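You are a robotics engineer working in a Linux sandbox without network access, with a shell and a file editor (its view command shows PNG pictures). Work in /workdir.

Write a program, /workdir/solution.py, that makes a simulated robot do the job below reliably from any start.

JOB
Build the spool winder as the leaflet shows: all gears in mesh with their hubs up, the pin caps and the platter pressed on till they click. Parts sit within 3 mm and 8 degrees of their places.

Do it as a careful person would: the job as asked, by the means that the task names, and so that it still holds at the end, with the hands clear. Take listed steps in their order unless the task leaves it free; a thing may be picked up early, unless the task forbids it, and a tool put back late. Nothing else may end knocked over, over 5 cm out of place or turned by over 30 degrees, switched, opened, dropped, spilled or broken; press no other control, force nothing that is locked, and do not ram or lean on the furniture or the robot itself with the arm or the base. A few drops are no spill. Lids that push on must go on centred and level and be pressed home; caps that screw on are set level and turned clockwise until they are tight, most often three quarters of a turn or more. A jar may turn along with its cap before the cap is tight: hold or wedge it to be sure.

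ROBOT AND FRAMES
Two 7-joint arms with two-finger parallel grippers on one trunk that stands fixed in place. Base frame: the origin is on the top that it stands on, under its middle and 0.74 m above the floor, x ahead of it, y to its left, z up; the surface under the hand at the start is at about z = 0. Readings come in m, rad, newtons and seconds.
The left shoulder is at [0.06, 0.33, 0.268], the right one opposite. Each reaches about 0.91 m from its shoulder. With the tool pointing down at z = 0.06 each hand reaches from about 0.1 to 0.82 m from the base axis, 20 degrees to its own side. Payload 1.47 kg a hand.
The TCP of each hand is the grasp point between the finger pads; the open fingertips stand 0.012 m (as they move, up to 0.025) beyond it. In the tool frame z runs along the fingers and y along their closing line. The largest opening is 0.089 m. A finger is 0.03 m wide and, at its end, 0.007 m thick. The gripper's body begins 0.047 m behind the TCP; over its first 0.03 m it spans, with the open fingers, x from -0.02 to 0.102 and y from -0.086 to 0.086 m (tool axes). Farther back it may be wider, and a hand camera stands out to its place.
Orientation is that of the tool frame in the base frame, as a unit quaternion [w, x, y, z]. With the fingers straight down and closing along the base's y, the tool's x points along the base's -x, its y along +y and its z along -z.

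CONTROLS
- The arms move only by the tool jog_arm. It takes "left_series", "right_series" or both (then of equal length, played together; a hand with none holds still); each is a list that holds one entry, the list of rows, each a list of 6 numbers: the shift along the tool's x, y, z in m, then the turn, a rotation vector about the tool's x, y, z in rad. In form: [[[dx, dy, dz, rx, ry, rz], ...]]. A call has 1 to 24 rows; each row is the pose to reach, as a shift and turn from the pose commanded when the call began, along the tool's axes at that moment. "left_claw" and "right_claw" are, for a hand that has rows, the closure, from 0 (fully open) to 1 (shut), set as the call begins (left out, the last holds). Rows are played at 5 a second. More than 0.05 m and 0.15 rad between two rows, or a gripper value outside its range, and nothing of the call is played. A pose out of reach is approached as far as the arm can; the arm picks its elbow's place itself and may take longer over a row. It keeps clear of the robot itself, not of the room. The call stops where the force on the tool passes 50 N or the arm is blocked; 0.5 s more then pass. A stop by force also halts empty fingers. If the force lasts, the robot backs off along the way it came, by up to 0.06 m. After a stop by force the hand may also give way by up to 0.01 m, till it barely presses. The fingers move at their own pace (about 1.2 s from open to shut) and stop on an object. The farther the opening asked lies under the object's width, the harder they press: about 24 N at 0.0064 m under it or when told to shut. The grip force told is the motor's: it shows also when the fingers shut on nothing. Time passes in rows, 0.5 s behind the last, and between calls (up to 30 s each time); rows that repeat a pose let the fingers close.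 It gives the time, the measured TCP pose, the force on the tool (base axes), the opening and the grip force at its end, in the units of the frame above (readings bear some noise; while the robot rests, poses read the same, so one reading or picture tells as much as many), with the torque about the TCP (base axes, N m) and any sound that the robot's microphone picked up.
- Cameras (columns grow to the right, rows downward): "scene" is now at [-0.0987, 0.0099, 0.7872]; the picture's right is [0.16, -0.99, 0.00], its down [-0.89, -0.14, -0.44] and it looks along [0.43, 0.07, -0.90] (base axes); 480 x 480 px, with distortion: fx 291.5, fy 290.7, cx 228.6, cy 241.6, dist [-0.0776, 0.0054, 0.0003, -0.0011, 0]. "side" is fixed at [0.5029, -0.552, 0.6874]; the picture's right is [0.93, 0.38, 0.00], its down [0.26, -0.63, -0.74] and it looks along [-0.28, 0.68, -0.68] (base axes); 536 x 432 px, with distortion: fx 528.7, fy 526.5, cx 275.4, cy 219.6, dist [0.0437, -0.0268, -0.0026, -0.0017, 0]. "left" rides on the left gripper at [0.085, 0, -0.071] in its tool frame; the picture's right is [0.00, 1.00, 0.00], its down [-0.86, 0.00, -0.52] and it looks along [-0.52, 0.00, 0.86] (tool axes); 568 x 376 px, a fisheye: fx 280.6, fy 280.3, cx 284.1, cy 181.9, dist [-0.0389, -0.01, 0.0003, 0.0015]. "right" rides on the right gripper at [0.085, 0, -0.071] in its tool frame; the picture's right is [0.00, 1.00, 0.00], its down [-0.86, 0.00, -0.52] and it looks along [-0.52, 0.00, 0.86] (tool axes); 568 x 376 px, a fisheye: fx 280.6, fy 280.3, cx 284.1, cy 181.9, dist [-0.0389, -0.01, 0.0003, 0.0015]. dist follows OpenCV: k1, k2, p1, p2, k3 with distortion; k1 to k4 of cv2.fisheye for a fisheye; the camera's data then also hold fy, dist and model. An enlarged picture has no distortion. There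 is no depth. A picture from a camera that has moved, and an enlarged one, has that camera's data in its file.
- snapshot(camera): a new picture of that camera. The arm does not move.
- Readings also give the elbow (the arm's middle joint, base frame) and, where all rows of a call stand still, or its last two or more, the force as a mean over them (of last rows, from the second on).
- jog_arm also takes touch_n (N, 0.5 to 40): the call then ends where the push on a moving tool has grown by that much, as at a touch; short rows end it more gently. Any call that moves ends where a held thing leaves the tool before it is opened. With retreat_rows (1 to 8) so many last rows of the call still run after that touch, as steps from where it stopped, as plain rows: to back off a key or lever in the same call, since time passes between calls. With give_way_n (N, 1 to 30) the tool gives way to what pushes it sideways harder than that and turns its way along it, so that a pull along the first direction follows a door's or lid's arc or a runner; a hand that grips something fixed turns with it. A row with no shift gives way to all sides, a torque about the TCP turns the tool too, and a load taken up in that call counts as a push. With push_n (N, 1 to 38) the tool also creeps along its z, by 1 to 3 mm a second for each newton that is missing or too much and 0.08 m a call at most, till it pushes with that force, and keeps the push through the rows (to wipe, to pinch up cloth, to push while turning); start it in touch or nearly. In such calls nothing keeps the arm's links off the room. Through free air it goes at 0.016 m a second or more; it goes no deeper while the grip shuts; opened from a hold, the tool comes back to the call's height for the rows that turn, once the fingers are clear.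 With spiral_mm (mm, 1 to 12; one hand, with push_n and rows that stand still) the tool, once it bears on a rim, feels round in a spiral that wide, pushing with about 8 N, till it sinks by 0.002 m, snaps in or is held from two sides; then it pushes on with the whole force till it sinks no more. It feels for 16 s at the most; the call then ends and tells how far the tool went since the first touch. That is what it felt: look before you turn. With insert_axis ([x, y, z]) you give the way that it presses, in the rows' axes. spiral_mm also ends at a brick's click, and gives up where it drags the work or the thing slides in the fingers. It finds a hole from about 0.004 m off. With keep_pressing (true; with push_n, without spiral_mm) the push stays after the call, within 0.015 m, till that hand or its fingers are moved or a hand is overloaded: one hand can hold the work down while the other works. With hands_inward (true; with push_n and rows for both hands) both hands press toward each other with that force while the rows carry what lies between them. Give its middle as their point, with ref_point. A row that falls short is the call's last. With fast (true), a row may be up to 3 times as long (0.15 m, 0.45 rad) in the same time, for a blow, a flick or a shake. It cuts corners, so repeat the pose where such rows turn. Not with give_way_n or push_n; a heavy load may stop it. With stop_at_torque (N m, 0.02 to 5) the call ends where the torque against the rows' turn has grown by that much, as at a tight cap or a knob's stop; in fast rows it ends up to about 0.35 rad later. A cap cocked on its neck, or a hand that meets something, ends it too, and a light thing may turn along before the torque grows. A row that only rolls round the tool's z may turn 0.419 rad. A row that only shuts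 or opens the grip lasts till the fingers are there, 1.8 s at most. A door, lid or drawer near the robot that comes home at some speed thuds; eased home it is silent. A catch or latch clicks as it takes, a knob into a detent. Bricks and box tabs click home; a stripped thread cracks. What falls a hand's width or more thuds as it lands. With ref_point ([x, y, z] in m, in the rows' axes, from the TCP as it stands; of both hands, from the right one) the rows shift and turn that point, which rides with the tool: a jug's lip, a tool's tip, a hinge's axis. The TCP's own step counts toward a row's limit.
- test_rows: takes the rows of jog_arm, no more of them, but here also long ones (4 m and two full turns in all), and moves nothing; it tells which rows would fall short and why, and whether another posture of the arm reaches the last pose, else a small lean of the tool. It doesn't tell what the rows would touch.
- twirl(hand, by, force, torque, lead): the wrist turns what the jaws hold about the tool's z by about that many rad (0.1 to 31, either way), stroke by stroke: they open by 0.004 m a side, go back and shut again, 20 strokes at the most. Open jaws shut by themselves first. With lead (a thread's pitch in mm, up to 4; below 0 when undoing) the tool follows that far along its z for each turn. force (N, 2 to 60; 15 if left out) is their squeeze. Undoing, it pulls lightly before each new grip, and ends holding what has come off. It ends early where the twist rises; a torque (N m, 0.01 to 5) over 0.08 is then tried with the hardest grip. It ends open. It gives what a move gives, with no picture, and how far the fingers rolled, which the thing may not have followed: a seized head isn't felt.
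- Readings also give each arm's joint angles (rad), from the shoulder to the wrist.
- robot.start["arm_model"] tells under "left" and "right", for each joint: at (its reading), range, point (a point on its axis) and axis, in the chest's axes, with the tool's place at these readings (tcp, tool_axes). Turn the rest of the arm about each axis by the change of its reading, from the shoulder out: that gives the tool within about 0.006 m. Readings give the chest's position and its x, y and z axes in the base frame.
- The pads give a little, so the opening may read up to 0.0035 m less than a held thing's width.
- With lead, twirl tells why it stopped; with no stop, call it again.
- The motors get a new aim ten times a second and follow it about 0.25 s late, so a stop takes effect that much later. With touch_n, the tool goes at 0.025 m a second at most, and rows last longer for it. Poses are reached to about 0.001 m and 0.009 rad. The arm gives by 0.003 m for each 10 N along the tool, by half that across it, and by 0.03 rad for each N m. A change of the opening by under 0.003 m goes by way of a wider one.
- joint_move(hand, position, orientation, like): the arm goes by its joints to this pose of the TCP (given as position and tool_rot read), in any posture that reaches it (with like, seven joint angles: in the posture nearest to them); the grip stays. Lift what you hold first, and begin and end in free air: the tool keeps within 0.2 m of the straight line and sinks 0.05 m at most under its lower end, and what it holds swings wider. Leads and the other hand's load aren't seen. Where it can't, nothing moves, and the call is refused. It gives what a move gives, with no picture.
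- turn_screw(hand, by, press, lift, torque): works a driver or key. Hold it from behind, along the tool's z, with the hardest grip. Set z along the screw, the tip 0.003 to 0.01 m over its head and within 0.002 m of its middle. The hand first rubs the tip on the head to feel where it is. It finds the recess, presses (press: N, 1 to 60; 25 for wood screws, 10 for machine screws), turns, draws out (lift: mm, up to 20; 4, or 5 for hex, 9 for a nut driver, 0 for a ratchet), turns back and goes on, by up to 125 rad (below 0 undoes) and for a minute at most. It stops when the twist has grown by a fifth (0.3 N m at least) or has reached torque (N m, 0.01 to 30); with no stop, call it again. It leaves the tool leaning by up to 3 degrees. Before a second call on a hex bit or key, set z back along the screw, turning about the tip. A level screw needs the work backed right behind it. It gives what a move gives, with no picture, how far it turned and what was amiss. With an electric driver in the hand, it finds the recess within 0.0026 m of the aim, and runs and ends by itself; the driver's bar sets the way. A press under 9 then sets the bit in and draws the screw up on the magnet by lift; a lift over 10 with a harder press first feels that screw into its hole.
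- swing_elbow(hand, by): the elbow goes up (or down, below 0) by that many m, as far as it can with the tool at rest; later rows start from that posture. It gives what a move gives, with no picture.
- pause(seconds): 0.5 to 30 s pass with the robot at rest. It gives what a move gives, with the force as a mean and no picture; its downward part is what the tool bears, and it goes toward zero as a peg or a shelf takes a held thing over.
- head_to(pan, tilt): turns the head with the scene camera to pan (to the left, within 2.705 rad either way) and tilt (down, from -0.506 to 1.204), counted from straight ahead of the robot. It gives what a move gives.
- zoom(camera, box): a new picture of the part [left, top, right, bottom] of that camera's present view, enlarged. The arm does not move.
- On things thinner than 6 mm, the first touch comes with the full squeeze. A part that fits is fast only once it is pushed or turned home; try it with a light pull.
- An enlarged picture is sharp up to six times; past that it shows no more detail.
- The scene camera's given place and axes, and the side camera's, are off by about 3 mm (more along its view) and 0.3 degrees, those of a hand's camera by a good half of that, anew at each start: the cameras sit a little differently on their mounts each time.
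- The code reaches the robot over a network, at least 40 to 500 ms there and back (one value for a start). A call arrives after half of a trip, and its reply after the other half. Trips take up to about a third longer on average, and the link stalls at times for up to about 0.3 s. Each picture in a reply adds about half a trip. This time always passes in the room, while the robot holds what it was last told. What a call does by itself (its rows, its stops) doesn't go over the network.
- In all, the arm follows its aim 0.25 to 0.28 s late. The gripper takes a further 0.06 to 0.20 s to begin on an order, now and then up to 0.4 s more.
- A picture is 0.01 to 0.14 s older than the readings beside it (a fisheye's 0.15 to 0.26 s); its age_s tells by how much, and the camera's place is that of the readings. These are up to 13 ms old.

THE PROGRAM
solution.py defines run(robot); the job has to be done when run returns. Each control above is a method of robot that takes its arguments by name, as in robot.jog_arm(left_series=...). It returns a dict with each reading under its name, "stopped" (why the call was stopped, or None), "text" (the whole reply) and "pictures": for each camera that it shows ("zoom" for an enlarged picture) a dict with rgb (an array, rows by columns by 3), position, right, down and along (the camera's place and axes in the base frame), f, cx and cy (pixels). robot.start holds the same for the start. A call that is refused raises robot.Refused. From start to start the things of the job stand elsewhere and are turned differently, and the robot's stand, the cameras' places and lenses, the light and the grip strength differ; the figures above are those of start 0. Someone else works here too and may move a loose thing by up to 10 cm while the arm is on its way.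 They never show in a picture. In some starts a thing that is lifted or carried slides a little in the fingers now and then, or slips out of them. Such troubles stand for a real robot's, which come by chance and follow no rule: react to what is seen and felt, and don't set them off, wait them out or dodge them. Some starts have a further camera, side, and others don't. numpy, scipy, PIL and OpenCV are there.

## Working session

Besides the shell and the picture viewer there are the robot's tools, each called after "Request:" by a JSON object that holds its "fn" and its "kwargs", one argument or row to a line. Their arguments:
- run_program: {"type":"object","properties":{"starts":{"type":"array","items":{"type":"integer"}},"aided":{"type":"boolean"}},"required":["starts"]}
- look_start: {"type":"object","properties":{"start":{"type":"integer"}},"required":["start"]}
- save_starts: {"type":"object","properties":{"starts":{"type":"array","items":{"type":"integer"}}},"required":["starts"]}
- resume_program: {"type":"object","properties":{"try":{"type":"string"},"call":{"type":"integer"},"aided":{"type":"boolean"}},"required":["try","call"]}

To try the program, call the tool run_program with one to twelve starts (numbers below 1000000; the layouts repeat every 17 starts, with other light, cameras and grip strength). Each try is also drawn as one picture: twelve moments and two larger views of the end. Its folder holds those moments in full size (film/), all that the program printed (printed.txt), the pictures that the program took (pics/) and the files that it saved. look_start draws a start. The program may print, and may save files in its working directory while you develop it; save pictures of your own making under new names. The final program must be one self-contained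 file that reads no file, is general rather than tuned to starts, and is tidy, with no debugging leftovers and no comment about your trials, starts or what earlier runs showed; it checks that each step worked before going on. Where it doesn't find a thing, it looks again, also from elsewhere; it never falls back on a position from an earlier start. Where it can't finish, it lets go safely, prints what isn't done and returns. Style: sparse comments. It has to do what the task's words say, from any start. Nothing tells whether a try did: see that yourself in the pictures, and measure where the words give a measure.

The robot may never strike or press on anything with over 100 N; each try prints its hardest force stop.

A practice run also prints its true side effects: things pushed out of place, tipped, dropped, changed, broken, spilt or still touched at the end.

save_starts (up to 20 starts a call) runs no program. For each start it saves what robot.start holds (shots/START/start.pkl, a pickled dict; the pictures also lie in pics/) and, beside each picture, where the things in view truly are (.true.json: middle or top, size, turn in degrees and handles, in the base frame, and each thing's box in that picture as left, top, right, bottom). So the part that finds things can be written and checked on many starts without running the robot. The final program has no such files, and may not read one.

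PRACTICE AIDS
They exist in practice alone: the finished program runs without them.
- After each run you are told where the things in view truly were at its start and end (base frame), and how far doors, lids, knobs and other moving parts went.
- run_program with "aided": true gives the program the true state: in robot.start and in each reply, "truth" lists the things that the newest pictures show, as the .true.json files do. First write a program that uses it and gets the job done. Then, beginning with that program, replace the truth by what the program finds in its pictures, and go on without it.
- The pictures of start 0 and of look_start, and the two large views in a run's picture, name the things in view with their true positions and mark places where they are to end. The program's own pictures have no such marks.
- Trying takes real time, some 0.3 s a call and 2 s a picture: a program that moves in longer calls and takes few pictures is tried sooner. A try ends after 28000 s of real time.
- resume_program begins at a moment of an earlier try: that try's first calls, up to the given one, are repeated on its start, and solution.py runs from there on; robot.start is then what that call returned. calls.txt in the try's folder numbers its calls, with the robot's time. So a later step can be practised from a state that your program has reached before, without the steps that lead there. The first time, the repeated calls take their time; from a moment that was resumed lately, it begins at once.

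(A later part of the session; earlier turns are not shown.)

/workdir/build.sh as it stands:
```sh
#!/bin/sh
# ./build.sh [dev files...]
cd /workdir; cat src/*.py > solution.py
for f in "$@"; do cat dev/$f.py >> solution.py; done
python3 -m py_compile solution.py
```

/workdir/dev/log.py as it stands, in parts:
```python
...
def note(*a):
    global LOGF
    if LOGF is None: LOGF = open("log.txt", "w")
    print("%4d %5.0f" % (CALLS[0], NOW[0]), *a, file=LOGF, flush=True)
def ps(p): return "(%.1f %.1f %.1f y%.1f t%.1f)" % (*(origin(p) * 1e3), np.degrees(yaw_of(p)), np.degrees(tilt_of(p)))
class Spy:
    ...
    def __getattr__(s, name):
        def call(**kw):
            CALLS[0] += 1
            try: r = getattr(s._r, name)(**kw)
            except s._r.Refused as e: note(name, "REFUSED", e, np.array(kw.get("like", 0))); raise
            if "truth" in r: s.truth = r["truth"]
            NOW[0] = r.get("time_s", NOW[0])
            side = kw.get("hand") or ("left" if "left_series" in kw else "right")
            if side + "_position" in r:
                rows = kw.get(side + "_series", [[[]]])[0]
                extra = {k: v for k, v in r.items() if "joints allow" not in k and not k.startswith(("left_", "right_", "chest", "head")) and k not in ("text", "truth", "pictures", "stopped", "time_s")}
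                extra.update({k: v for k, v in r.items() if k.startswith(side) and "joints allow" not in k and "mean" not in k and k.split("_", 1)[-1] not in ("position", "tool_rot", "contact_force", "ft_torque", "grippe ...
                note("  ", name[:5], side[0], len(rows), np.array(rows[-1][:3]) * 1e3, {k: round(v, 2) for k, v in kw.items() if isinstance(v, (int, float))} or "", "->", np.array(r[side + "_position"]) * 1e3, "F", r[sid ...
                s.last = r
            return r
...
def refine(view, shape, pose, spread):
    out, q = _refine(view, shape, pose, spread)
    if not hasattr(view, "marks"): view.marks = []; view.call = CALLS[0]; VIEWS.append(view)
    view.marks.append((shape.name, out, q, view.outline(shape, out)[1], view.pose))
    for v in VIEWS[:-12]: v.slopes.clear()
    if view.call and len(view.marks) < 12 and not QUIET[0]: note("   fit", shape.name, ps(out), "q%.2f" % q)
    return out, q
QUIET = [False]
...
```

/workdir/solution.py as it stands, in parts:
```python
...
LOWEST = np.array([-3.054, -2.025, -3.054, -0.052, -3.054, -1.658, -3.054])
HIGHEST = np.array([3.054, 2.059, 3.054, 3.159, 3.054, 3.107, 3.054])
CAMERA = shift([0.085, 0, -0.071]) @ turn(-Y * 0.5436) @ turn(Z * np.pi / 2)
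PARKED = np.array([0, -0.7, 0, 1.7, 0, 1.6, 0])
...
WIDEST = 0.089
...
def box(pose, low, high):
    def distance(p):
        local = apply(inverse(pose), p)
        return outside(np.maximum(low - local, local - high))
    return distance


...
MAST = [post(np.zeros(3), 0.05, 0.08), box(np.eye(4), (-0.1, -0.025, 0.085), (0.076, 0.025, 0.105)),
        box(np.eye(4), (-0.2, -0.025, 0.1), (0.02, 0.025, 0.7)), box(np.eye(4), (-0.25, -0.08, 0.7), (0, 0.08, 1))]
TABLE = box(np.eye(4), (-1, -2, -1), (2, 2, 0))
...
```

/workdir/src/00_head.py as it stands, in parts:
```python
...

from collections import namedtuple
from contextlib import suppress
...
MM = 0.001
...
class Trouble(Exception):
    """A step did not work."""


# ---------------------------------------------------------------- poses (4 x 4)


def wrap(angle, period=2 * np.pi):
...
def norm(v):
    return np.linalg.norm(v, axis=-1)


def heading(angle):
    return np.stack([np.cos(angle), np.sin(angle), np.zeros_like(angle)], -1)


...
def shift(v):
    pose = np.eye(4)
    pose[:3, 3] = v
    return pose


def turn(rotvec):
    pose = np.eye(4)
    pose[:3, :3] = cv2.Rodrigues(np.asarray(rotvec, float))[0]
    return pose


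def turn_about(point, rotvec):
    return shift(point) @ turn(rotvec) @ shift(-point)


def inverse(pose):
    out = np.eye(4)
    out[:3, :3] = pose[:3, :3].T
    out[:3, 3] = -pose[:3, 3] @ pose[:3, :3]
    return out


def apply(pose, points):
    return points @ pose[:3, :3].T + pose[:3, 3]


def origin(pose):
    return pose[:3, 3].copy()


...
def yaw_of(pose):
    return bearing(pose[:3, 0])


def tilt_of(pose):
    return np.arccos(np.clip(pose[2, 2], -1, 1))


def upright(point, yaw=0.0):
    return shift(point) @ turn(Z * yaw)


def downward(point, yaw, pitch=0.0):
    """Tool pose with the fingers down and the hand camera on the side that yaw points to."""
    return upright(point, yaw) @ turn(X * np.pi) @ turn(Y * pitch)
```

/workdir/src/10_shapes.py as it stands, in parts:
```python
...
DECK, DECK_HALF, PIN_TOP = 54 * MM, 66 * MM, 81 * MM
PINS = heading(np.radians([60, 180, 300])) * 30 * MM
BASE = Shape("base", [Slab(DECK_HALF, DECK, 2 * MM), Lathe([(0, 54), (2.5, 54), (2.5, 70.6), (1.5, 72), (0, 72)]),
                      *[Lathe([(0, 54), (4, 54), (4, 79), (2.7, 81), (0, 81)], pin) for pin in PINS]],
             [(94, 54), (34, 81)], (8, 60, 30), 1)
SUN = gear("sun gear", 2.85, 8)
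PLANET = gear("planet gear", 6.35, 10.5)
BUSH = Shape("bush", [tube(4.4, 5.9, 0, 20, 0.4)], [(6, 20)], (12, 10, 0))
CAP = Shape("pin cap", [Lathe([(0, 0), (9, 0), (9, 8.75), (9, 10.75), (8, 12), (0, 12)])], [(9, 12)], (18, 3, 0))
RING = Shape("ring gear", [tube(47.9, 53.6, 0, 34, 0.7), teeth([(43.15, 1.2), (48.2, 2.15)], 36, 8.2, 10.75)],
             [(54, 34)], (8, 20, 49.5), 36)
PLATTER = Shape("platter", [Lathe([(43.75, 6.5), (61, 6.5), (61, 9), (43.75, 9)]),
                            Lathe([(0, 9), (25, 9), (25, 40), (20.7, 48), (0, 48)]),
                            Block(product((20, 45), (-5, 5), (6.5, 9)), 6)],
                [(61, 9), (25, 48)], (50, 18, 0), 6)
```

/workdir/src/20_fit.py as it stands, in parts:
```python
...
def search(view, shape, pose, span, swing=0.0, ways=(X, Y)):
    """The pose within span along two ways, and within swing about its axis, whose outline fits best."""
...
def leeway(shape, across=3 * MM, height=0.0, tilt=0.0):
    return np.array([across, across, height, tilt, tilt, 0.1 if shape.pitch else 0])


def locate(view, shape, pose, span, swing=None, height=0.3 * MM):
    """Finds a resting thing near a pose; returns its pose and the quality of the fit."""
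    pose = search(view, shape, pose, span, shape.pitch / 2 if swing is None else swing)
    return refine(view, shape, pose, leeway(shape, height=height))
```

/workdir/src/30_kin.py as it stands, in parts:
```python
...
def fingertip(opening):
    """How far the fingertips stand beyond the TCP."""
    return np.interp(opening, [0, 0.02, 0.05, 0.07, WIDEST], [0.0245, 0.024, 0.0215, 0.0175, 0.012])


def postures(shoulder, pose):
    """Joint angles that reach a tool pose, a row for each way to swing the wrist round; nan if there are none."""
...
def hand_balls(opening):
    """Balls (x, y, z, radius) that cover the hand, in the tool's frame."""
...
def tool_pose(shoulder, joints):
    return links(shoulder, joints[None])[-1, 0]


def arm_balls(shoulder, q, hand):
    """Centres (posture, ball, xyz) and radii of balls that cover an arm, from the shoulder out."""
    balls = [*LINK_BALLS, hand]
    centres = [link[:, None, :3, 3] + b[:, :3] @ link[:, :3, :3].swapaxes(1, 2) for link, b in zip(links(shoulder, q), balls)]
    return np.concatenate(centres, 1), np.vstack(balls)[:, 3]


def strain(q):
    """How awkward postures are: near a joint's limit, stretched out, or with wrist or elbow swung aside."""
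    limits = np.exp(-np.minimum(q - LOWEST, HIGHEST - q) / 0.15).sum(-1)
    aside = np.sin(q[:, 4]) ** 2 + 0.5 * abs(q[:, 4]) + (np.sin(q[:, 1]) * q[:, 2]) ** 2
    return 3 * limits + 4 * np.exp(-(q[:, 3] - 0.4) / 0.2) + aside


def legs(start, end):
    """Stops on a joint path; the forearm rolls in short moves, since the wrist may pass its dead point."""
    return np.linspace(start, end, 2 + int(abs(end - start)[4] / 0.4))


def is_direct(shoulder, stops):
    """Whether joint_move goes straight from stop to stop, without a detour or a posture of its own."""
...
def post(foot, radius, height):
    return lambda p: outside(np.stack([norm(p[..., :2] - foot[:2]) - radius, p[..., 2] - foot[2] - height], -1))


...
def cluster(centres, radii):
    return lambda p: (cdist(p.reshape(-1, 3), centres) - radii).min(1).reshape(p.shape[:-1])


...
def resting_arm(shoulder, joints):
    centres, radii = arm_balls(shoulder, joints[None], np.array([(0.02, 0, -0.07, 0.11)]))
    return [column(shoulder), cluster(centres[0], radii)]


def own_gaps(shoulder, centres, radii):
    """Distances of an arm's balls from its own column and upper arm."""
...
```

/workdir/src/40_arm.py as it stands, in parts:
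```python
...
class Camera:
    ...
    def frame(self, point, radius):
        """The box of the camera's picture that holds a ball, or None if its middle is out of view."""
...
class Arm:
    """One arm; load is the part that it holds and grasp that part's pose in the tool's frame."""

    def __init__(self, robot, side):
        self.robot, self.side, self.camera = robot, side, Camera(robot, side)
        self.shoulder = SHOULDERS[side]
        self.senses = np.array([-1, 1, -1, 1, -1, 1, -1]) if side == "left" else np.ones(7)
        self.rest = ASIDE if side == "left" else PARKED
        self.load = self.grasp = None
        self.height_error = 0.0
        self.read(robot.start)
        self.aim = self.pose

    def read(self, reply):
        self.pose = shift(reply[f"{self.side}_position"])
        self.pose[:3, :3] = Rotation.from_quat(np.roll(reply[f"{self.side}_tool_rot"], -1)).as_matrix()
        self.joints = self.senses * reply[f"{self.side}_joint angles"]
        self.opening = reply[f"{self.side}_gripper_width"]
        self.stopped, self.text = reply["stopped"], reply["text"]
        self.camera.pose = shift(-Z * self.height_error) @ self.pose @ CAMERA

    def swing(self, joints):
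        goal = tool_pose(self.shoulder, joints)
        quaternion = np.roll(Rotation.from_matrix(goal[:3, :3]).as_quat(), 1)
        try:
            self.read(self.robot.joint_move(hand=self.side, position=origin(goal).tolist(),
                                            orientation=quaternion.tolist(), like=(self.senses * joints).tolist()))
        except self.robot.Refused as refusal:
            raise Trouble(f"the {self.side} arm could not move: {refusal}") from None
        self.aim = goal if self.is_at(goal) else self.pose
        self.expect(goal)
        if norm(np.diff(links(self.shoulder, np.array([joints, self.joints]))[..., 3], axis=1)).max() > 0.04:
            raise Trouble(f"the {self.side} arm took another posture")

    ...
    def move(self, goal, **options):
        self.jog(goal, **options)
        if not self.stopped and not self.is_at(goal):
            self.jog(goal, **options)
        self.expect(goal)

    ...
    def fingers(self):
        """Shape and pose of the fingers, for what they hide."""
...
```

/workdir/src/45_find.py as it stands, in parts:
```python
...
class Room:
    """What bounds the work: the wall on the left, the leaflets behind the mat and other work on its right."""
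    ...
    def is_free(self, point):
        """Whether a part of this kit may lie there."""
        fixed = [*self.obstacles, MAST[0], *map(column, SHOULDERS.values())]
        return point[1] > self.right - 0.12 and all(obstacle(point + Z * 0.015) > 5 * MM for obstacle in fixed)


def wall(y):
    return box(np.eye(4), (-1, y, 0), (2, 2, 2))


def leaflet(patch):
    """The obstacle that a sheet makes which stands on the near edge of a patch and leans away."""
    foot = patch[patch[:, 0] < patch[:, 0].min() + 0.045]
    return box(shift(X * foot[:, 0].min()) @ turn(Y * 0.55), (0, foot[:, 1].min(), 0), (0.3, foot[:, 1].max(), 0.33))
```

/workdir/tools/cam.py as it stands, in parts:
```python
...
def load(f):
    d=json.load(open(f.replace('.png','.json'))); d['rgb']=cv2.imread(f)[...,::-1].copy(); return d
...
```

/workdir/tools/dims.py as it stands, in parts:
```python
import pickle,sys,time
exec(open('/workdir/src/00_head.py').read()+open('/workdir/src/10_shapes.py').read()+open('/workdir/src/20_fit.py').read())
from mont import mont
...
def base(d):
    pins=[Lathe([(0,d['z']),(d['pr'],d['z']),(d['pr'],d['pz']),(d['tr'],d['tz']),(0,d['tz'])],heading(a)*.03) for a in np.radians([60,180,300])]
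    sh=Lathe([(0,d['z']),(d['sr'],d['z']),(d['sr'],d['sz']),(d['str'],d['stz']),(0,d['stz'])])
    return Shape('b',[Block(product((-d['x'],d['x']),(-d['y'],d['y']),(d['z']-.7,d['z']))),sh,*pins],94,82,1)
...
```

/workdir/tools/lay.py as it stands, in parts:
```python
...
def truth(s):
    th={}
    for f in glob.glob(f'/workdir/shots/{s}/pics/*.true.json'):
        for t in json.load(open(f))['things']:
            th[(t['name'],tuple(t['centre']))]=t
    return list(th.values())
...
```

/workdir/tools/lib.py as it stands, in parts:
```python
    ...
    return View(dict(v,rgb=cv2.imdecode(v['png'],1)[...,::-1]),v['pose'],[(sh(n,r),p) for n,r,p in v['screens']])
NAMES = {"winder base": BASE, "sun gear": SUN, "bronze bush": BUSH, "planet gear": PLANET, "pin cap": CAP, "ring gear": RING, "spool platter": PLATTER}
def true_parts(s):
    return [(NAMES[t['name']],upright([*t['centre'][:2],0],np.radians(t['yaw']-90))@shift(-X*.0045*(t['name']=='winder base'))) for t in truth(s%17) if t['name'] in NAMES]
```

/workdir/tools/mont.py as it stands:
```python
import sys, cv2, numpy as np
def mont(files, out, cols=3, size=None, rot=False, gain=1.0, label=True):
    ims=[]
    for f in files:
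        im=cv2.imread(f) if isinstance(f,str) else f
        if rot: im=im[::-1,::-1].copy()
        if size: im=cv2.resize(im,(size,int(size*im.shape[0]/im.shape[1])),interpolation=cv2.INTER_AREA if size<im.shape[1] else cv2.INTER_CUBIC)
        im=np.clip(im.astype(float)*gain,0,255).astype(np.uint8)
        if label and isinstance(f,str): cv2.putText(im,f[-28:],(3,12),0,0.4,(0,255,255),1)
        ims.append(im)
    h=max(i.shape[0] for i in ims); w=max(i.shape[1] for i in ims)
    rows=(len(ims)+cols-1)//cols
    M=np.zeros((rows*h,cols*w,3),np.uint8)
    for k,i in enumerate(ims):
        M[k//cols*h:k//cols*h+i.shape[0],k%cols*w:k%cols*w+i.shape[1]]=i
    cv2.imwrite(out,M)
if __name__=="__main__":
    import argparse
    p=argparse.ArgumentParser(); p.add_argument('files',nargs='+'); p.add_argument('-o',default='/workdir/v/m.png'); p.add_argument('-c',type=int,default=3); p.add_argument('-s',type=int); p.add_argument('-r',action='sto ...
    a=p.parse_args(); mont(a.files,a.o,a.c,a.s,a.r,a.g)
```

```bash
cd /workdir && python3 - <<'E'
s=open('src/00_head.py').read()
s=s.replace('''    """A step did not work."""
''','''    """A step did not work."""


class Refusal(Trouble):
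    """The robot declined a move."""
''')
open('src/00_head.py','w').write(s)

s=open('src/40_arm.py').read()
s=s.replace('raise Trouble(f"the {self.side} arm could not move','raise Refusal(f"the {self.side} arm could not move')
s=s.replace('''        self.height_error = 0.0
''','''        self.sounds, self.height_errors = [], []
''')
s=s.replace('''        self.stopped, self.text = reply["stopped"], reply["text"]
        self.camera.pose = shift(-Z * self.height_error) @ self.pose @ CAMERA
''','''        self.stopped = reply["stopped"]
        self.sounds += re.findall("snap|pop", str(reply.get("heard")))
        self.place_camera()
        if self.load and self.opening < self.grip - 4 * MM:
            name, self.load = self.load.shape.name, None
            raise Trouble(f"the {name} slipped out of the fingers")

    def place_camera(self):
        self.camera.pose = shift(-Z * np.median(self.height_errors or 0)) @ self.pose @ CAMERA
''').replace("self.load = self.grasp = None","self.load = self.grasp = self.grip = None")
s=s.replace('''"""One arm; load is the part that it holds and grasp that part's pose in the tool's frame."""''','''"""One arm; load is the part that it holds, grasp that part's pose in the tool's frame and grip its width."""''')
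open('src/40_arm.py','w').write(s)
s=open('src/00_head.py').read()
s=s.replace("from collections","import re\nfrom collections")
open('src/00_head.py','w').write(s)
E
cat > src/50_bench.py <<'E'
# ---------------------------------------------------------------- what stands where, and ways round it

HOVER = 0.17

Stance = namedtuple("Stance", "cost arm goal joints")


def above(goal):
    return goal @ shift(-Z * max(HOVER - goal[2, 3], 0.03))


def cheapest(stances):
    return min(stances, key=lambda stance: stance.cost)


def nearest(poses, pose):
    return min(poses, key=lambda other: norm(origin(other) - origin(pose)) + 0.05 * abs(other - pose)[:3, :3].sum())


class Part:
    def __init__(self, shape, pose):
        self.shape, self.pose = shape, pose

    def middle(self):
        return apply(self.pose, self.shape.middle)

    def obstacles(self):
        if self.shape is BASE:
            deck = box(self.pose, (-DECK_HALF, -DECK_HALF, 0), (DECK_HALF, DECK_HALF, DECK))
            plug = box(self.pose, (0, -0.05, 0), (DECK_HALF + 10 * MM, 0.05, 0.04))
            return [deck, plug] + [post(pin, 4 * MM, PIN_TOP) for pin in apply(self.pose, PINS)]
        if tilt_of(self.pose) > 0.2:
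            return [cluster([self.middle()], self.shape.reach)]
        return [post(origin(self.pose), radius, height) for radius, height in self.shape.bulk]

    def distance(self, points):
        return np.min([obstacle(points) for obstacle in self.obstacles()], 0)


class Bench:
    """The arms and the things on the table. The poses of fitted parts are kept in the base's frame."""

    def __init__(self, robot):
        self.arms = [Arm(robot, side) for side in SHOULDERS]
        self.base, self.loose, self.fitted = None, [], []
        self.random, self.whim = np.random.default_rng(0), 0.0
        # Until the room is seen, the arms stay high and within their own width.
        self.bounds = [wall(SHOULDERS["left"][1] + 0.16), box(np.eye(4), (0.45, -2, 0), (2, 2, 0.28))]

    def things(self):
        built = [Part(part.shape, self.base.pose @ part.pose) for part in self.fitted]
        return self.loose + built + ([self.base] if self.base else [])

    def other(self, arm):
        return self.arms[arm is self.arms[0]]

    def gaps(self, arm, q, hand, ignore=None):
        """The room (obstacle, posture) left round an arm, in units of a comfortable distance."""
        obstacles = [TABLE, *MAST, *self.bounds, *resting_arm(self.other(arm).shoulder, self.other(arm).rest)]
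        obstacles += [thing.distance for thing in self.things() if thing is not ignore]
        centres, radii = arm_balls(arm.shoulder, q, hand)
        distances = np.array([own_gaps(arm.shoulder, centres, radii)] + [obstacle(centres) for obstacle in obstacles])
        return ((distances - radii) / (3 * MM + radii / 4)).min(-1)

    def stance(self, arm, goals, opening, ignore=None):
        """The easiest of some tool poses to come down to, with the joint angles from which to do so."""
        options = []
        for goal in goals:
            low, high = postures(arm.shoulder, goal), postures(arm.shoulder, above(goal))
            options += [(goal, a, b) for a, b in zip(low, high) if abs(a - b)[3:].max() < 1]
        if not options:
            return Stance(np.inf, arm, None, None)
        goals, low, high = map(np.array, zip(*options))
        cost = strain(low) + strain(high) + 0.1 * norm(high - arm.joints) + self.whim * self.random.random(len(goals))
        cost += 4 * np.arccos(np.minimum(-goals[:, 2, 2], 1))
        for q in (low, high):
            left = np.isfinite(cost)
            if left.any():
                gaps = self.gaps(arm, q[left], hand_balls(opening), ignore)
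                cost[left] += np.where(gaps > 0, 6 * np.exp(-abs(gaps)), np.inf).sum(0)
        return Stance(cost.min(), arm, goals[cost.argmin()], high[cost.argmin()])

    def routes(self, arm, goal):
        """Yields lists of postures that lead clear of everything to a goal."""
        hand = hand_balls(arm.opening)
        if arm.load:
            rim = heading(np.arange(12) * np.pi / 6) * max(arm.load.shape.radius - 0.01, 0) + Z * 0.01
            hand = np.vstack([hand, np.c_[apply(arm.grasp, rim), np.full(12, 0.012)]])
        start = arm.joints
        needed = np.minimum(self.gaps(arm, np.array([start, goal]), hand).min(1) - 0.1, 1)

        def clear(a, b):
            path = np.linspace(a, b, 3 + int(abs(a - b).max() / 0.06))
            return is_direct(arm.shoulder, legs(a, b)) and (self.gaps(arm, path, hand).min(1) > needed).all()

        if clear(start, goal):
            yield legs(start, goal)[1:]
        for spread in np.linspace(0, 1, 300):
            blend = self.random.dirichlet([1, 1, 1]) @ [start, goal, PARKED]
            via = np.clip(blend + self.random.normal(0, spread, 7), LOWEST + 0.2, HIGHEST - 0.2)
            if clear(start, via) and clear(via, goal):
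                yield [*legs(start, via)[1:], *legs(via, goal)[1:]]

    def travel(self, arm, goal):
        for refusals in range(4):
            for route in islice(self.routes(arm, goal), refusals, refusals + 1):
                with suppress(Refusal):
                    for joints in route:
                        arm.swing(joints)
                    return
        raise Trouble(f"no way was found for the {arm.side} arm")

    def park(self, arm, joints):
        if abs(arm.joints - joints).max() > 0.3:
            self.travel(arm, joints)

    def approach(self, stance):
        if not np.isfinite(stance.cost):
            raise Trouble("no hand can get at the place")
        other = self.other(stance.arm)
        self.park(other, other.rest)
        self.travel(stance.arm, stance.joints)


E
cat > src/60_survey.py <<'E'
# ---------------------------------------------------------------- looking

KIT = [BASE, PLATTER, RING, SUN, *[PLANET] * 3, *[CAP] * 3, *[BUSH] * 3]
SURE = {BASE: 0.4, PLATTER: 0.3, RING: 0.28, SUN: 0.2, PLANET: 0.2, CAP: 0.36, BUSH: 0.3}  # quality of a true fit
TILE = 0.18
TILES = [AHEAD + (x, y, 0) for y in (-0.13, 0.13, -0.39, 0.39) for x in (0.09, -0.19)]


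class Scene(Bench):
    """Keeps what is known of the bench in step with the pictures."""

    def __init__(self, robot):
        super().__init__(robot)
        self.cameras = [Camera(robot, name) for name in ("scene", "side") if name in robot.start["pictures"]]
        self.cameras[1:1] = [arm.camera for arm in self.arms]
        self.room, self.base_known = None, False

    def look(self, camera, point, radius):
        screens = [(thing.shape, thing.pose) for thing in (self.things() if self.base_known else self.loose)]
        for arm in self.arms:
            screens += [arm.fingers()] + ([(arm.load.shape, arm.pose @ arm.grasp)] if arm.load else [])
        return camera.look(point, radius, screens)

    def missing(self):
        known = [part.shape for part in self.loose + self.fitted + [arm.load for arm in self.arms if arm.load]]
        known += [BASE] * self.base_known
        return [shape for shape in SURE if known.count(shape) < KIT.count(shape)]

    def stand_back(self):
        for arm in sorted(self.arms, key=lambda arm: arm.pose[2, 3]):
            self.park(arm, PARKED)

    def see_room(self):
        self.stand_back()
        self.room = Room(self.cameras[0].look(AHEAD, 0.6))
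        self.bounds = self.room.obstacles

    def survey(self):
        """Looks for what is missing: first as the arms stand, then with them drawn back, then from close by."""
        self.scan_table()
        if self.missing() and not any(arm.load for arm in self.arms if self.base_known):
            self.stand_back()
            for arm, opening in zip(self.arms, (WIDEST, 0)):
                if not arm.load:
                    arm.jog(opening=opening)
            self.scan_table()
        for middle in TILES:
            if self.missing() and not any(arm.load for arm in self.arms):
                with suppress(Trouble):
                    self.scan(self.peer_at(middle).camera, middle, TILE)

    def peer_at(self, point):
        """Brings a hand's camera to where it looks at a point; returns that arm."""
        goals = [downward(point + Z * 0.25 + heading(yaw) * 0.11, yaw) for yaw in np.arange(8) * np.pi / 4]
        stance = cheapest(self.stance(arm, goals, arm.opening) for arm in self.arms)
        self.approach(stance)
        return stance.arm

    def scan_table(self):
        for camera, middle in product(self.cameras, [None, *TILES]):
            with suppress(Trouble):
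                if middle is None and not self.base_known:
                    self.scan(camera, AHEAD, 0.45, [BASE])
                elif middle is not None and self.missing():
                    self.scan(camera, middle, TILE)

    def scan(self, camera, middle, radius, shapes=SURE):
        """Takes in the missing things that a camera shows on a part of the table."""
        view = self.look(camera, middle, radius)
        for shape in shapes:
            for point in spots(view, shape, middle, radius) if shape in self.missing() else ():
                if shape in self.missing() and self.has_room(shape, point):
                    with suppress(Trouble):
                        self.identify(camera, view, shape, point)

    def has_room(self, shape, point):
        others = self.things() if self.base_known else self.loose
        gaps = [thing.distance(point + Z * 5 * MM) for thing in others if thing.shape.radius >= shape.radius]
        return self.room.is_free(point) and min(gaps, default=1) > shape.radius / 2

    def identify(self, camera, view, shape, point):
        """Checks by its outline, and then in a closer picture, that a patch of colour is the thing sought."""
        pose, quality = locate(view, shape, upright(point), 12 * MM + shape.radius / 8, min(shape.pitch / 2, np.pi / 4))
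        if quality < 0.6 * SURE[shape]:
            return
        view = self.look(camera, apply(pose, shape.middle), max(1.3 * shape.reach, 0.1 * norm(origin(view.pose) - point)))
        turns = [pose @ turn(Z * k * np.pi / 2) for k in range(4 if shape is BASE else 1)]
        fits = [locate(view, shape, pose, 2 * MM, 0.03 if shape is BASE else None) for pose in turns]
        pose, quality = max(fits, key=lambda fit: fit[1] + (self.agreement(view, fit[0]) if shape is BASE else 0))
        if quality < SURE[shape] or not self.has_room(shape, origin(pose)):
            return
        pose[2, 3] = point[2]
        if shape is BASE:
            self.base, self.base_known = Part(shape, pose), True
        else:
            self.loose.append(Part(shape, pose))

    def agreement(self, view, base):
        """How well the parts fitted so far show on a base that stands like this."""
        return sum(refine(view, part.shape, base @ part.pose, leeway(part.shape, MM))[1] for part in self.fitted)

    def see_part(self, arm, part, span):
        view = self.look(arm.camera, part.middle(), part.shape.reach + span + 8 * MM)
        pose, quality = locate(view, part.shape, part.pose, span)
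        if quality < 0.8 * SURE[part.shape]:
            self.loose.remove(part)
            raise Trouble(f"the {part.shape.name} is no longer where it was")
        pose[2, 3] = part.pose[2, 3]
        part.pose = pose

    def see_base(self, arm, span):
        """Measures the base from close by; its known height also tells how high the camera sits."""
        view = self.look(arm.camera, apply(self.base.pose, Z * DECK), 0.1 + span)
        pose, quality = locate(view, BASE, self.base.pose, span, 0.04, 2 * MM)
        if quality < 0.8 * SURE[BASE]:
            self.base_known = False
            raise Trouble("the base is no longer where it was")
        arm.height_errors.append(np.median(arm.height_errors or 0) + pose[2, 3])
        arm.place_camera()
        view.pose[2, 3], pose[2, 3] = arm.camera.pose[2, 3], 0
        self.base.pose = refine(view, BASE, pose, leeway(BASE))[0]
        for part in self.fitted:
            if part.shape.pitch:
                pose, quality = locate(view, part.shape, self.base.pose @ part.pose, MM)
                if quality > SURE[part.shape]:
                    part.pose = inverse(self.base.pose) @ pose
        return view

    def see_load(self, arm):
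        shape, pose = arm.load.shape, arm.pose @ arm.grasp
        view = self.look(arm.camera, apply(pose, shape.middle), shape.reach + 12 * MM)
        pose = search(view, shape, pose, 6 * MM, shape.pitch / 4)
        pose, quality = refine(view, shape, pose, leeway(shape, 2 * MM, 2 * MM, 0.05))
        if quality < 0.7 * SURE[shape]:
            raise Trouble(f"the {shape.name} does not sit in the fingers as it did")
        arm.grasp = inverse(arm.pose) @ pose


E
cat > src/70_job.py <<'E'
# ---------------------------------------------------------------- the job

Step = namedtuple("Step", "shape seats entry")  # entry: the height at which the part meets what guides it
STEPS = [Step(SUN, [Z * DECK], 72 * MM), Step(BUSH, PINS + Z * DECK, PIN_TOP), Step(PLANET, PINS + Z * DECK, PIN_TOP),
         Step(CAP, PINS + Z * 75 * MM, PIN_TOP), Step(RING, [Z * DECK], 87 * MM), Step(PLATTER, [Z * 82 * MM], 88 * MM)]
YAWS = np.radians(np.arange(0, 360, 15))
ROOMY, SLACK = 12 * MM, 5 * MM  # how much wider than a part the fingers open to take it and to let it go
AWKWARD = 22  # the cost of a stance from which a detour is better


def grips(shape, pose, leans=(0,)):
    """Tool poses that grip an upright part; a leaning hand holds it near the pads' lower corner."""
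    poses = []
    for lean, yaw, side in product(leans, YAWS, {shape.grip_offset, -shape.grip_offset}):
        tips = downward(origin(pose) + Z * (shape.grip_height + 7 * MM * abs(np.sin(lean))), yaw, lean)
        poses.append(tips @ shift([8 * MM * np.sign(lean), side, -fingertip(shape.grip_width)]))
    return poses


def rise(arm):
    if arm.pose[2, 3] < HOVER - 0.015:
        arm.move(arm.aim @ shift(-Z * 0.02), step=5 * MM)
        arm.move(above(arm.aim), step=0.02)


def lower(arm, goal):
    """Feels down to a pose, over the bump of a bevel; returns how far short of it the tool stays."""
    for _ in range(3):
        before = arm.pose[2, 3]
        arm.jog(shift(-Z * 3 * MM) @ goal, step=2 * MM, touch_n=6)
        if arm.pose[2, 3] < goal[2, 3] + 1.5 * MM or arm.pose[2, 3] > before - MM:
            break
    return arm.pose[2, 3] - goal[2, 3]


def push_home(arm):
    for force in (8, 12, 18):
        if arm.sounds[-1:] != ["snap"]:
            arm.jog(rest=6, push_n=force)
    return arm.sounds[-1:] == ["snap"]


def let_go(arm):
    part, arm.load = arm.load, None
    arm.jog(opening=arm.grip + SLACK)
    return part


class Builder(Scene):
    def build(self):
        setbacks = 0
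        while step := self.next_step():
            try:
                if not self.room:
                    self.see_room()
                if self.missing():
                    self.survey()
                if not self.base_known:
                    raise Trouble("the base was not found")
                self.mount(self.fetch(step), step)
                setbacks = self.whim = 0
            except Trouble as trouble:
                print(f"{step.shape.name}: {trouble}")
                setbacks += 1
                if setbacks > 7:
                    return
                self.whim = setbacks - 1
                self.back_off(keep=setbacks % 2)

    def back_off(self, keep):
        for arm in self.arms:
            with suppress(Trouble):
                rise(arm)
                if arm.load and not keep:
                    self.set_down(arm, [arm])

    def free_seats(self, step):
        taken = [origin(part.pose) for part in self.fitted if part.shape is step.shape]
        return [seat for seat in step.seats if all(norm(seat - point) > 0.02 for point in taken)]

    def next_step(self):
        return next((step for step in STEPS if self.free_seats(step)), None)

    def seat_yaws(self, shape):
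        """The turns, in the base's frame, at which a part meshes, or has its windows over the caps."""
        def phase(kind):
            return np.angle(sum(np.exp(12j * yaw_of(part.pose)) for part in self.fitted if part.shape is kind)) / 12

        first = {PLANET: -phase(SUN), RING: phase(PLANET) / 3}.get(shape, 0) + shape.pitch / 2
        return first + np.arange(0, 6.28, shape.pitch) if shape.pitch else YAWS

    def places(self, step):
        return [self.base.pose @ upright(seat, yaw) for seat in self.free_seats(step) for yaw in self.seat_yaws(step.shape)]

    def fetch(self, step):
        """Gets a part into a hand that can mount it; returns that arm."""
        shape = step.shape
        for arm in self.arms:
            if arm.load:
                return arm
        goals = [grip for seat in self.free_seats(step) for grip in grips(shape, self.base.pose @ shift(seat))]
        mounting = {arm: self.stance(arm, goals, shape.grip_width + SLACK).cost for arm in self.arms}
        cost, part, stance = self.best_pick(shape, (0,), mounting)
        if cost > min(mounting.values()) + AWKWARD:
            detour, *start = self.best_pick(shape, np.radians([0, -16, 16, -32, 32]), dict.fromkeys(self.arms, 0))
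            if detour + min(mounting.values()) + AWKWARD / 3 < cost:
                self.set_down(self.pick(*start), [min(mounting, key=mounting.get)])
                cost, part, stance = self.best_pick(shape, (0,), mounting)
        return self.pick(part, stance)

    def best_pick(self, shape, leans, surcharges):
        options = []
        for part, (arm, surcharge) in product(self.loose, surcharges.items()):
            if part.shape is shape:
                stance = self.stance(arm, grips(shape, part.pose, leans), shape.grip_width + ROOMY, part)
                options.append((stance.cost + surcharge, part, stance))
        if not options:
            raise Trouble(f"no {shape.name} was found")
        return min(options, key=lambda option: option[0])

    def pick(self, part, stance):
        arm, shape, planned = stance.arm, part.shape, origin(part.pose)

        def goal():
            return shift(origin(part.pose) - planned) @ stance.goal

        self.approach(stance)
        self.see_part(arm, part, 12 * MM)
        clear = shape.height - shape.grip_height + 8 * MM
        arm.move(goal() @ shift(-Z * clear), step=0.015, opening=shape.grip_width + ROOMY)
        self.see_part(arm, part, 3 * MM)
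        arm.move(goal(), step=4 * MM, touch_n=5)
        arm.jog(opening=0)
        if abs(arm.opening - shape.grip_width) > 4 * MM:
            arm.jog(opening=shape.grip_width + ROOMY)
            raise Trouble(f"the fingers missed the {shape.name}")
        self.loose.remove(part)
        arm.load, arm.grasp, arm.grip = part, inverse(arm.pose) @ part.pose, arm.opening
        arm.move(above(arm.aim), step=0.02)
        return arm

    def set_down(self, arm, takers):
        """Stands the load on a free spot where one of some arms can take it up again."""
        shape, room = arm.load.shape, self.room
        grid = np.array(list(product(np.arange(room.near + 0.03, room.far - 0.02, 0.03),
                                     np.arange(room.right + 0.04, room.left - 0.03, 0.03), [0])))
        space = np.min([thing.distance(grid + Z * 5 * MM) for thing in self.things()], 0) - shape.radius
        options = []
        for point in grid[np.argsort(self.random.random(len(grid)) * 0.02 - np.minimum(space, 0.04))[:12]]:
            stance = self.stance(arm, [upright(point, yaw) @ inverse(arm.grasp) for yaw in YAWS[::2]], arm.grip + SLACK)
            again = cheapest(self.stance(a, grips(shape, shift(point))[::3], shape.grip_width + ROOMY) for a in takers)
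            options.append(stance._replace(cost=stance.cost + again.cost))
        stance = cheapest(options)
        place = stance.goal @ arm.grasp
        self.approach(stance)
        with suppress(Trouble):
            self.see_load(arm)
        arm.move(shift(Z * 0.015) @ place @ inverse(arm.grasp), step=0.015)
        arm.jog(shift(-Z * 0.022) @ arm.aim, step=2 * MM, touch_n=3)
        self.loose.append(Part(let_go(arm).shape, place))
        rise(arm)

    def mount(self, arm, step):
        shape = step.shape
        stance = self.stance(arm, [place @ inverse(arm.grasp) for place in self.places(step)], arm.grip + SLACK)
        self.approach(stance)
        place = self.line_up(arm, step, stance.goal @ arm.grasp, 10 * MM)
        for _ in range(3):
            place = self.line_up(arm, step, place, 3 * MM)
            arm.sounds.clear()
            if self.insert(arm, place):
                break
            arm.move(shift(Z * (step.entry + 6 * MM - (arm.pose @ arm.grasp)[2, 3])) @ arm.aim, step=4 * MM)
        else:
            raise Trouble(f"the {shape.name} did not go on")
        part = Part(let_go(arm).shape, inverse(self.base.pose) @ place)
        if shape is PLATTER:
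            self.press(arm, shape, place)
        rise(arm)
        self.confirm(arm, part)

    def line_up(self, arm, step, place, span):
        """Holds the load just over its place as the pictures now show both; returns that place."""
        self.see_base(arm, span)
        self.see_load(arm)
        place = nearest(self.places(step), place)
        if step.shape is PLATTER:
            place[:2, 3] = (self.base.pose @ self.fitted[-1].pose)[:2, 3]
        arm.move(shift(Z * (step.entry + 6 * MM - place[2, 3])) @ place @ inverse(arm.grasp), step=8 * MM, rest=1)
        return place

    def insert(self, arm, place):
        shape, goal = arm.load.shape, place @ inverse(arm.grasp)
        short = lower(arm, goal)
        if shape is CAP:
            return short < 4 * MM and push_home(arm)
        if shape is PLATTER:
            return short < 8 * MM
        for twist in np.array([0.25, -0.25, 0.5]) * shape.pitch if shape in (PLANET, RING) else ():
            if 3.5 * MM < short < 13 * MM:
                turned = turn_about(origin(place), Z * twist) @ goal
                arm.move(shift(Z * (short + 2 * MM)) @ turned, step=2 * MM)
                short = lower(arm, turned)
        return short < 3.5 * MM

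    def press(self, arm, shape, place):
        """Presses the middle of a part's top with the fingertips."""
        opening = 0.012
        top = downward(apply(place, Z * (shape.height + fingertip(opening))), yaw_of(arm.aim))
        arm.move(shift(Z * 0.012) @ top, step=8 * MM)
        arm.jog(opening=opening)
        lower(arm, top)
        push_home(arm)
        arm.move(shift(Z * 0.02) @ top, step=4 * MM)

    def confirm(self, arm, part):
        """Counts a part as fitted if it shows on its seat, and has clicked where it must."""
        shape = part.shape
        self.fitted.append(part)
        view = self.see_base(arm, 4 * MM)
        pose, quality = refine(view, shape, self.base.pose @ part.pose, leeway(shape, 0.3 * MM, 3 * MM))
        seated = quality > 0.5 * SURE[shape] and abs(pose[2, 3] - part.pose[2, 3]) < 3 * MM
        if not seated or shape in (CAP, PLATTER) and arm.sounds[-1:] != ["snap"]:
            self.fitted.remove(part)
            self.loose.append(Part(shape, pose))
            raise Trouble(f"the {shape.name} is not home")


def run(robot):
    builder = Builder(robot)
    builder.build()
    builder.back_off(keep=False)
    for step in STEPS:
        if left := len(builder.free_seats(step)):
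            print(f"not done: {left} x {step.shape.name}")
E
cat > tools/plan.py <<'E'
# kinematic mock: runs the real job logic with perfect sight
import sys; sys.path[:0]=['/workdir/tools']
from lib import *
import lib
class Mock:
    Refused=KeyError
    def __init__(s,n): s.start=pickle.load(open(f'/workdir/shots/{n}/start.pkl','rb'))
def one(n):
    b=Builder(Mock(n)); log=[]; N=[0]
    def swing(a,q): a.joints=np.array(q); a.aim=a.pose=tool_pose(a.shoulder,a.joints); N[0]+=1
    def jog(a,goal=None,opening=None,**k):
        if goal is not None: a.aim=a.pose=goal
        if opening is not None: a.opening=opening or b.next_step().shape.grip_width
        a.sounds.append('snap')
    Arm.swing=swing; Arm.jog=jog
    b.see_part=b.see_base=b.see_load=lambda *a:None
    b.confirm=lambda a,p:b.fitted.append(p)
    b.stand_back()
    for sh,p in true_parts(n):
        if sh is BASE: b.base=Part(sh,p); b.base_known=True
        else: b.loose.append(Part(sh,p))
    T={t['name']:t for t in truth(n)}; L=T['spool winder leaflet']; c=L['centre']; dy=round((c[1]-.111)/.05)*.05; dx=round((c[0]-.592)/.05)*.05
    class R: near,far,right,left=.177+dx,.477+dx,-.24+dy,.425+dy
    b.room=R; fx=c[0]-.0965-.21*abs(np.cos(np.radians(L['yaw'])))
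    b.bounds=[wall(.485+dy),leaflet(np.array([[fx,c[1]-.22,0],[fx,c[1]+.22,0]])),box(np.eye(4),(.19+dx,-1,0),(.42+dx,-.315+dy,.04))]
    ap=b.approach
    def approach(st):
        k=N[0]; log.append('%s%s%.0f'%('>' if st.arm.load else ' '+b.next_step().shape.name.split()[-1 if b.next_step().shape is CAP else 0][:4]+':',st.arm.side[0].upper(),st.cost))
        ap(st); lean=180-np.degrees(tilt_of(st.goal))
        log[-1]+=('/%.0f'%lean if lean>1 else '')+('q%.1f'%st.joints[4] if abs(st.joints[4])>.6 else '')+('(%d)'%(N[0]-k) if N[0]-k>3 else '')
    b.approach=approach; t=time.time()
    try:
        while step:=b.next_step(): b.mount(b.fetch(step),step)
    except Trouble as e: log.append(' !!! %s %s'%(e,[origin(p.pose)[:2] for p in b.loose if p.shape is step.shape]))
    return '%d %.0fs'%(n,time.time()-t)+''.join(log)
if __name__=='__main__':
    from multiprocessing import Pool
    for r in Pool(2).imap(one,list(map(int,sys.argv[1:])) or range(17)): print(r,flush=True)
E
export OMP_NUM_THREADS=1 OPENBLAS_NUM_THREADS=1; timeout 570 python3 tools/plan.py
```

```text
0 10s sun:L1>L4 bush:R3>R7 bush:R8>R6 bush:L12>L8 plan:R1>R6 plan:R1>R5 plan:L1>L6 cap:R3>R4 cap:R4>R4 cap:R7>R4 ring:R2>R1 plat:L2>L2
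1 8s sun:L1>L4 bush:L1>L6 bush:L7q-2.7(7)>L7(7) bush:L8q-2.7(7)>L7(7) plan:L1>L5 plan:L2>L5 plan:L5q2.6(7)>L6(7) cap:L3>L4 cap:L3>L4 cap:L8q-2.7(7)>L5(7) ring:L5q-2.6(7)>L2(7) plat:L1>L1
2 10s sun:R1>R3 bush:R1>R7 bush:R1>R7 bush:R6/32>R4/32 bush:R1>R7 plan:R0>R5 plan:R1>R7 plan:R3>R7 cap:R3>R4 cap:R3>R5 cap:R4>R5 ring:R5q-0.9(4)>R2 plat:L1>L3
3 10s sun:R3(5)>R7 bush:L1>L8 bush:L2>L8 bush:R1>R9 plan:L1>L5 plan:L1>L6 plan:R2>R9 cap:L3>L4 cap:L3>L6 cap:R3>R6 ring:R3q-0.8>R3 plat:L2>L3
4 9s sun:L1>L6 bush:R1>R7 bush:R1>R7 bush:R3>R8 plan:R1>R6 plan:R1>R6 plan:R1>R5 cap:R3>R4 cap:R4>R4 cap:R5q-0.6>R5 ring:L10q-2.9(9)>L2(8) plat:L1>L2
5 10s sun:L1>L5 bush:L1>L7 bush:L1>L7 bush:L4>L7 plan:L1>L5 plan:L5q-2.7(7)>L5(7) plan:L6q2.6(7)>L7(7) cap:L4>L4 cap:L13q-2.5(7)>L4(7) cap:L17q-2.8(7)>L4(7) ring:L5q-2.7(8)>L2(7) plat:L0>L1
6 10s sun:R1>R5 bush:L1>L6 bush:R1>R7 bush:L21q2.6(9)>L8(8) plan:L0>L5 plan:R1>R6 plan:R2>R7 cap:L3>L4 cap:L3>L4 cap:R3>R5 ring:L7q2.9(9)>L2(8) plat:L1>L1
7 11s sun:R3>R5 bush:R1>R7 bush:R1>R7 bush:R3>R9 plan:R1>R6 plan:R2>R6 plan:L5/32>L4/32 plan:R1>R6 cap:R3>R4 cap:R3>R5 cap:R8>R6 ring:R5q-0.9>R2 plat:L2>L6q2.6(8)
8 11s sun:L12q2.7(7)>L10q-2.7(14) bush:L1(7)>L11q-2.7(7) bush:L1(7)>L12q-2.7(7) bush:L2(7)>L15q-2.6(7) plan:L1(7)>L10q-2.7(7) plan:L1(7)>L9q-2.7(7) plan:L2(7)>L14q-2.7(7) cap:L3(7)>L8q-2.7(7) cap:L3(7)>L8q-2.7(7) cap:L7q-2.6>L12q-2.7 ring:L1(7)>L6q-2.6(7) plat:L0(7)>L6q-2.7(7)
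9 8s sun:L3>L3 bush:R1>R7 bush:R1>R7 bush:R1>R7 plan:L0>L6 plan:L1>L7 plan:R5>R7 cap:R3>R4 cap:R3>R4 cap:R4>R4 ring:R7q-1.1>R2(4) plat:L1>L2
10 11s sun:R6(7)>R4 bush:R1>R7 bush:R1>R7 bush:R8>R7 plan:R1>R4 plan:R1>R6 plan:L1>L7 cap:R3>R4 cap:R3>R4 cap:R4>R4 ring:R4/32>R3/32 ring:R0>R2 plat:L3>L2
11 8s sun:R6>R3 bush:R1>R6 bush:R2>R7 bush:R7>R7 plan:R1>R5 plan:L1>L7 plan:R1>R5 cap:R3>R4 cap:R3>R5 cap:R4>R5 ring:L5q2.6(8)>L2(7) plat:L0>L2
12 15s sun:R1>R3 bush:R1>R6 bush:R2>R6 bush:R2>R7 plan:R1>R4 plan:R2>R5 plan:R5q-2.6(7)>R6(7) cap:R3>R4 cap:R3>R4 cap:R7q2.6(7)>R5(7) ring:R2>R1 plat:L4>L7 !!! no way was found for the left arm []
13 14s sun:L1>L9q-2.6(7) bush:R1(8)>R8 bush:L1>L8 bush:R1>R8q-0.6 plan:L1>L7 plan:L1>L9 plan:R14 !!! no way was found for the right arm [array([0.03, 0.13])]
14 11s sun:R4/32>R3/32 sun:L1>L3 bush:L1>L7 bush:L1>L7 bush:L1>L8 plan:L1>L6 plan:R1>R6 plan:R1>R6 cap:R3>R4 cap:L3>L4 cap:L3>L5 ring:R2>R2 plat:L1>L1
15 9s sun:R1>R4 bush:R1>R7 bush:R1>R8 bush:R1>R8 plan:R1>R5 plan:R1>R7 plan:R1>R8 cap:R3>R4 cap:R3>R5 cap:R4>R6 ring:R5q-1.0>R2(4) plat:L1>L6q2.6(7)
16 11s sun:R1>R3 bush:R1>R7 bush:R1>R6 bush:L1>L10 plan:R1>R5 plan:R1>R6 plan:R5>R5 cap:R3>R4 cap:R3>R4 cap:R6>R5 ring:L5/32>L3/32 ring:R1>R2 plat:L4>L3
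```

```bash
cd /workdir && sed -i 's/np.sin(q\[:, 4\]) \*\* 2 + 0.5 \* abs(q\[:, 4\])/np.sin(q[:, 4]) ** 2 + abs(q[:, 4])/' src/30_kin.py && python3 - <<'E'
s=open('dev/log.py').read()
s=s.replace('''r["stopped"] or "", extra or "")''','''"TOUCH" if "changed by as much" in (r["stopped"] or "") else r["stopped"] or "", {k: v for k, v in extra.items() if not k.startswith("stopped")} or "")''')
s+='''
NAMES = {"winder base": BASE, "sun gear": SUN, "bronze bush": BUSH, "planet gear": PLANET, "pin cap": CAP, "ring gear": RING, "spool platter": PLATTER}
_print = print
def print(*a, **k):
    if "file" not in k: note("!!", *a); a = ("[%d]" % CALLS[0], *a)
    _print(*a, **k)
def true(robot, shape, point):
    T = [t for t in robot.truth or [] if NAMES.get(t["name"]) is shape]
    if not T: return ""
    t = min(T, key=lambda t: norm(point - t["centre"])); return "TRUE %s y%s t%s z%s" % (np.array(t["centre"]) * 1e3, t["yaw"], t["tilt"], t["foot_top_z"][0])
def hook(cls, name, before=None, after=None):
    f = getattr(cls, name) if cls else globals()[name]
    def g(*a, **k):
        if before: before(*a)
        r = f(*a, **k)
        if after: after(r, *a)
        return r
    setattr(cls, name, g) if cls else globals().__setitem__(name, g)
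def keep(v, *a):
    if not hasattr(v, "marks"): v.marks = []; v.call = CALLS[0]; VIEWS.append(v)
def quiet(x): QUIET[0] = x
hook(Camera, "look", None, keep)
hook(Builder, "approach", lambda s, st: note("== approach", st.arm.side, "load" if st.arm.load else "", "%.1f" % st.cost, st.goal is not None and ps(st.goal), st.joints))
hook(Builder, "fetch", lambda s, step: note("=====", step.shape.name))
hook(Builder, "see_room", None, lambda r, s: note("== room", np.array([s.room.near, s.room.far, s.room.right, s.room.left, s.room.wall]) * 1e3))
hook(Builder, "survey", lambda s: (quiet(True), note("== survey for", [m.name for m in s.missing()])), lambda r, s: (quiet(False), note("== found", [(p.shape.name[:5], *(origin(p.pose) * 1e3).round().astype(int).tolist()) for p in s.loose], s.base and ps(s.base.pose), "missing", [m.name for m in s.missing()])))
hook(Builder, "see_load", lambda s, arm: note("   grasp0", ps(arm.grasp), true(arm.robot, arm.load.shape, origin(arm.pose))), lambda r, s, arm: note("   grasp ", ps(arm.grasp), apply(arm.pose @ arm.grasp, arm.load.shape.middle) * 1e3, true(arm.robot, arm.load.shape, origin(arm.pose))))
hook(None, "lower", None, lambda r, arm, goal: note("   short %.1f" % (r * 1e3), (origin(arm.pose) - origin(goal))[:2] * 1e3))
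'''
open('dev/log.py','w').write(s)
E
cat > tools/lg.sh <<'E'
#!/bin/sh
# lg.sh START FROM TO [width] -> compact log of the newest try on a start
f=$(ls -d /workdir/runs/*_start$1 | tail -1)
awk -v a=${2:-0} -v b=${3:-9999} '$1+0>=a && $1+0<=b' $f/log.txt | sed -E "s/ +/ /g; s/(left|right)_claw/c/; s/jog_a/j/; s/ 1 \[\] / /" | cut -c1-${4:-200}
E
./build.sh log
```

```text
(no output)
```

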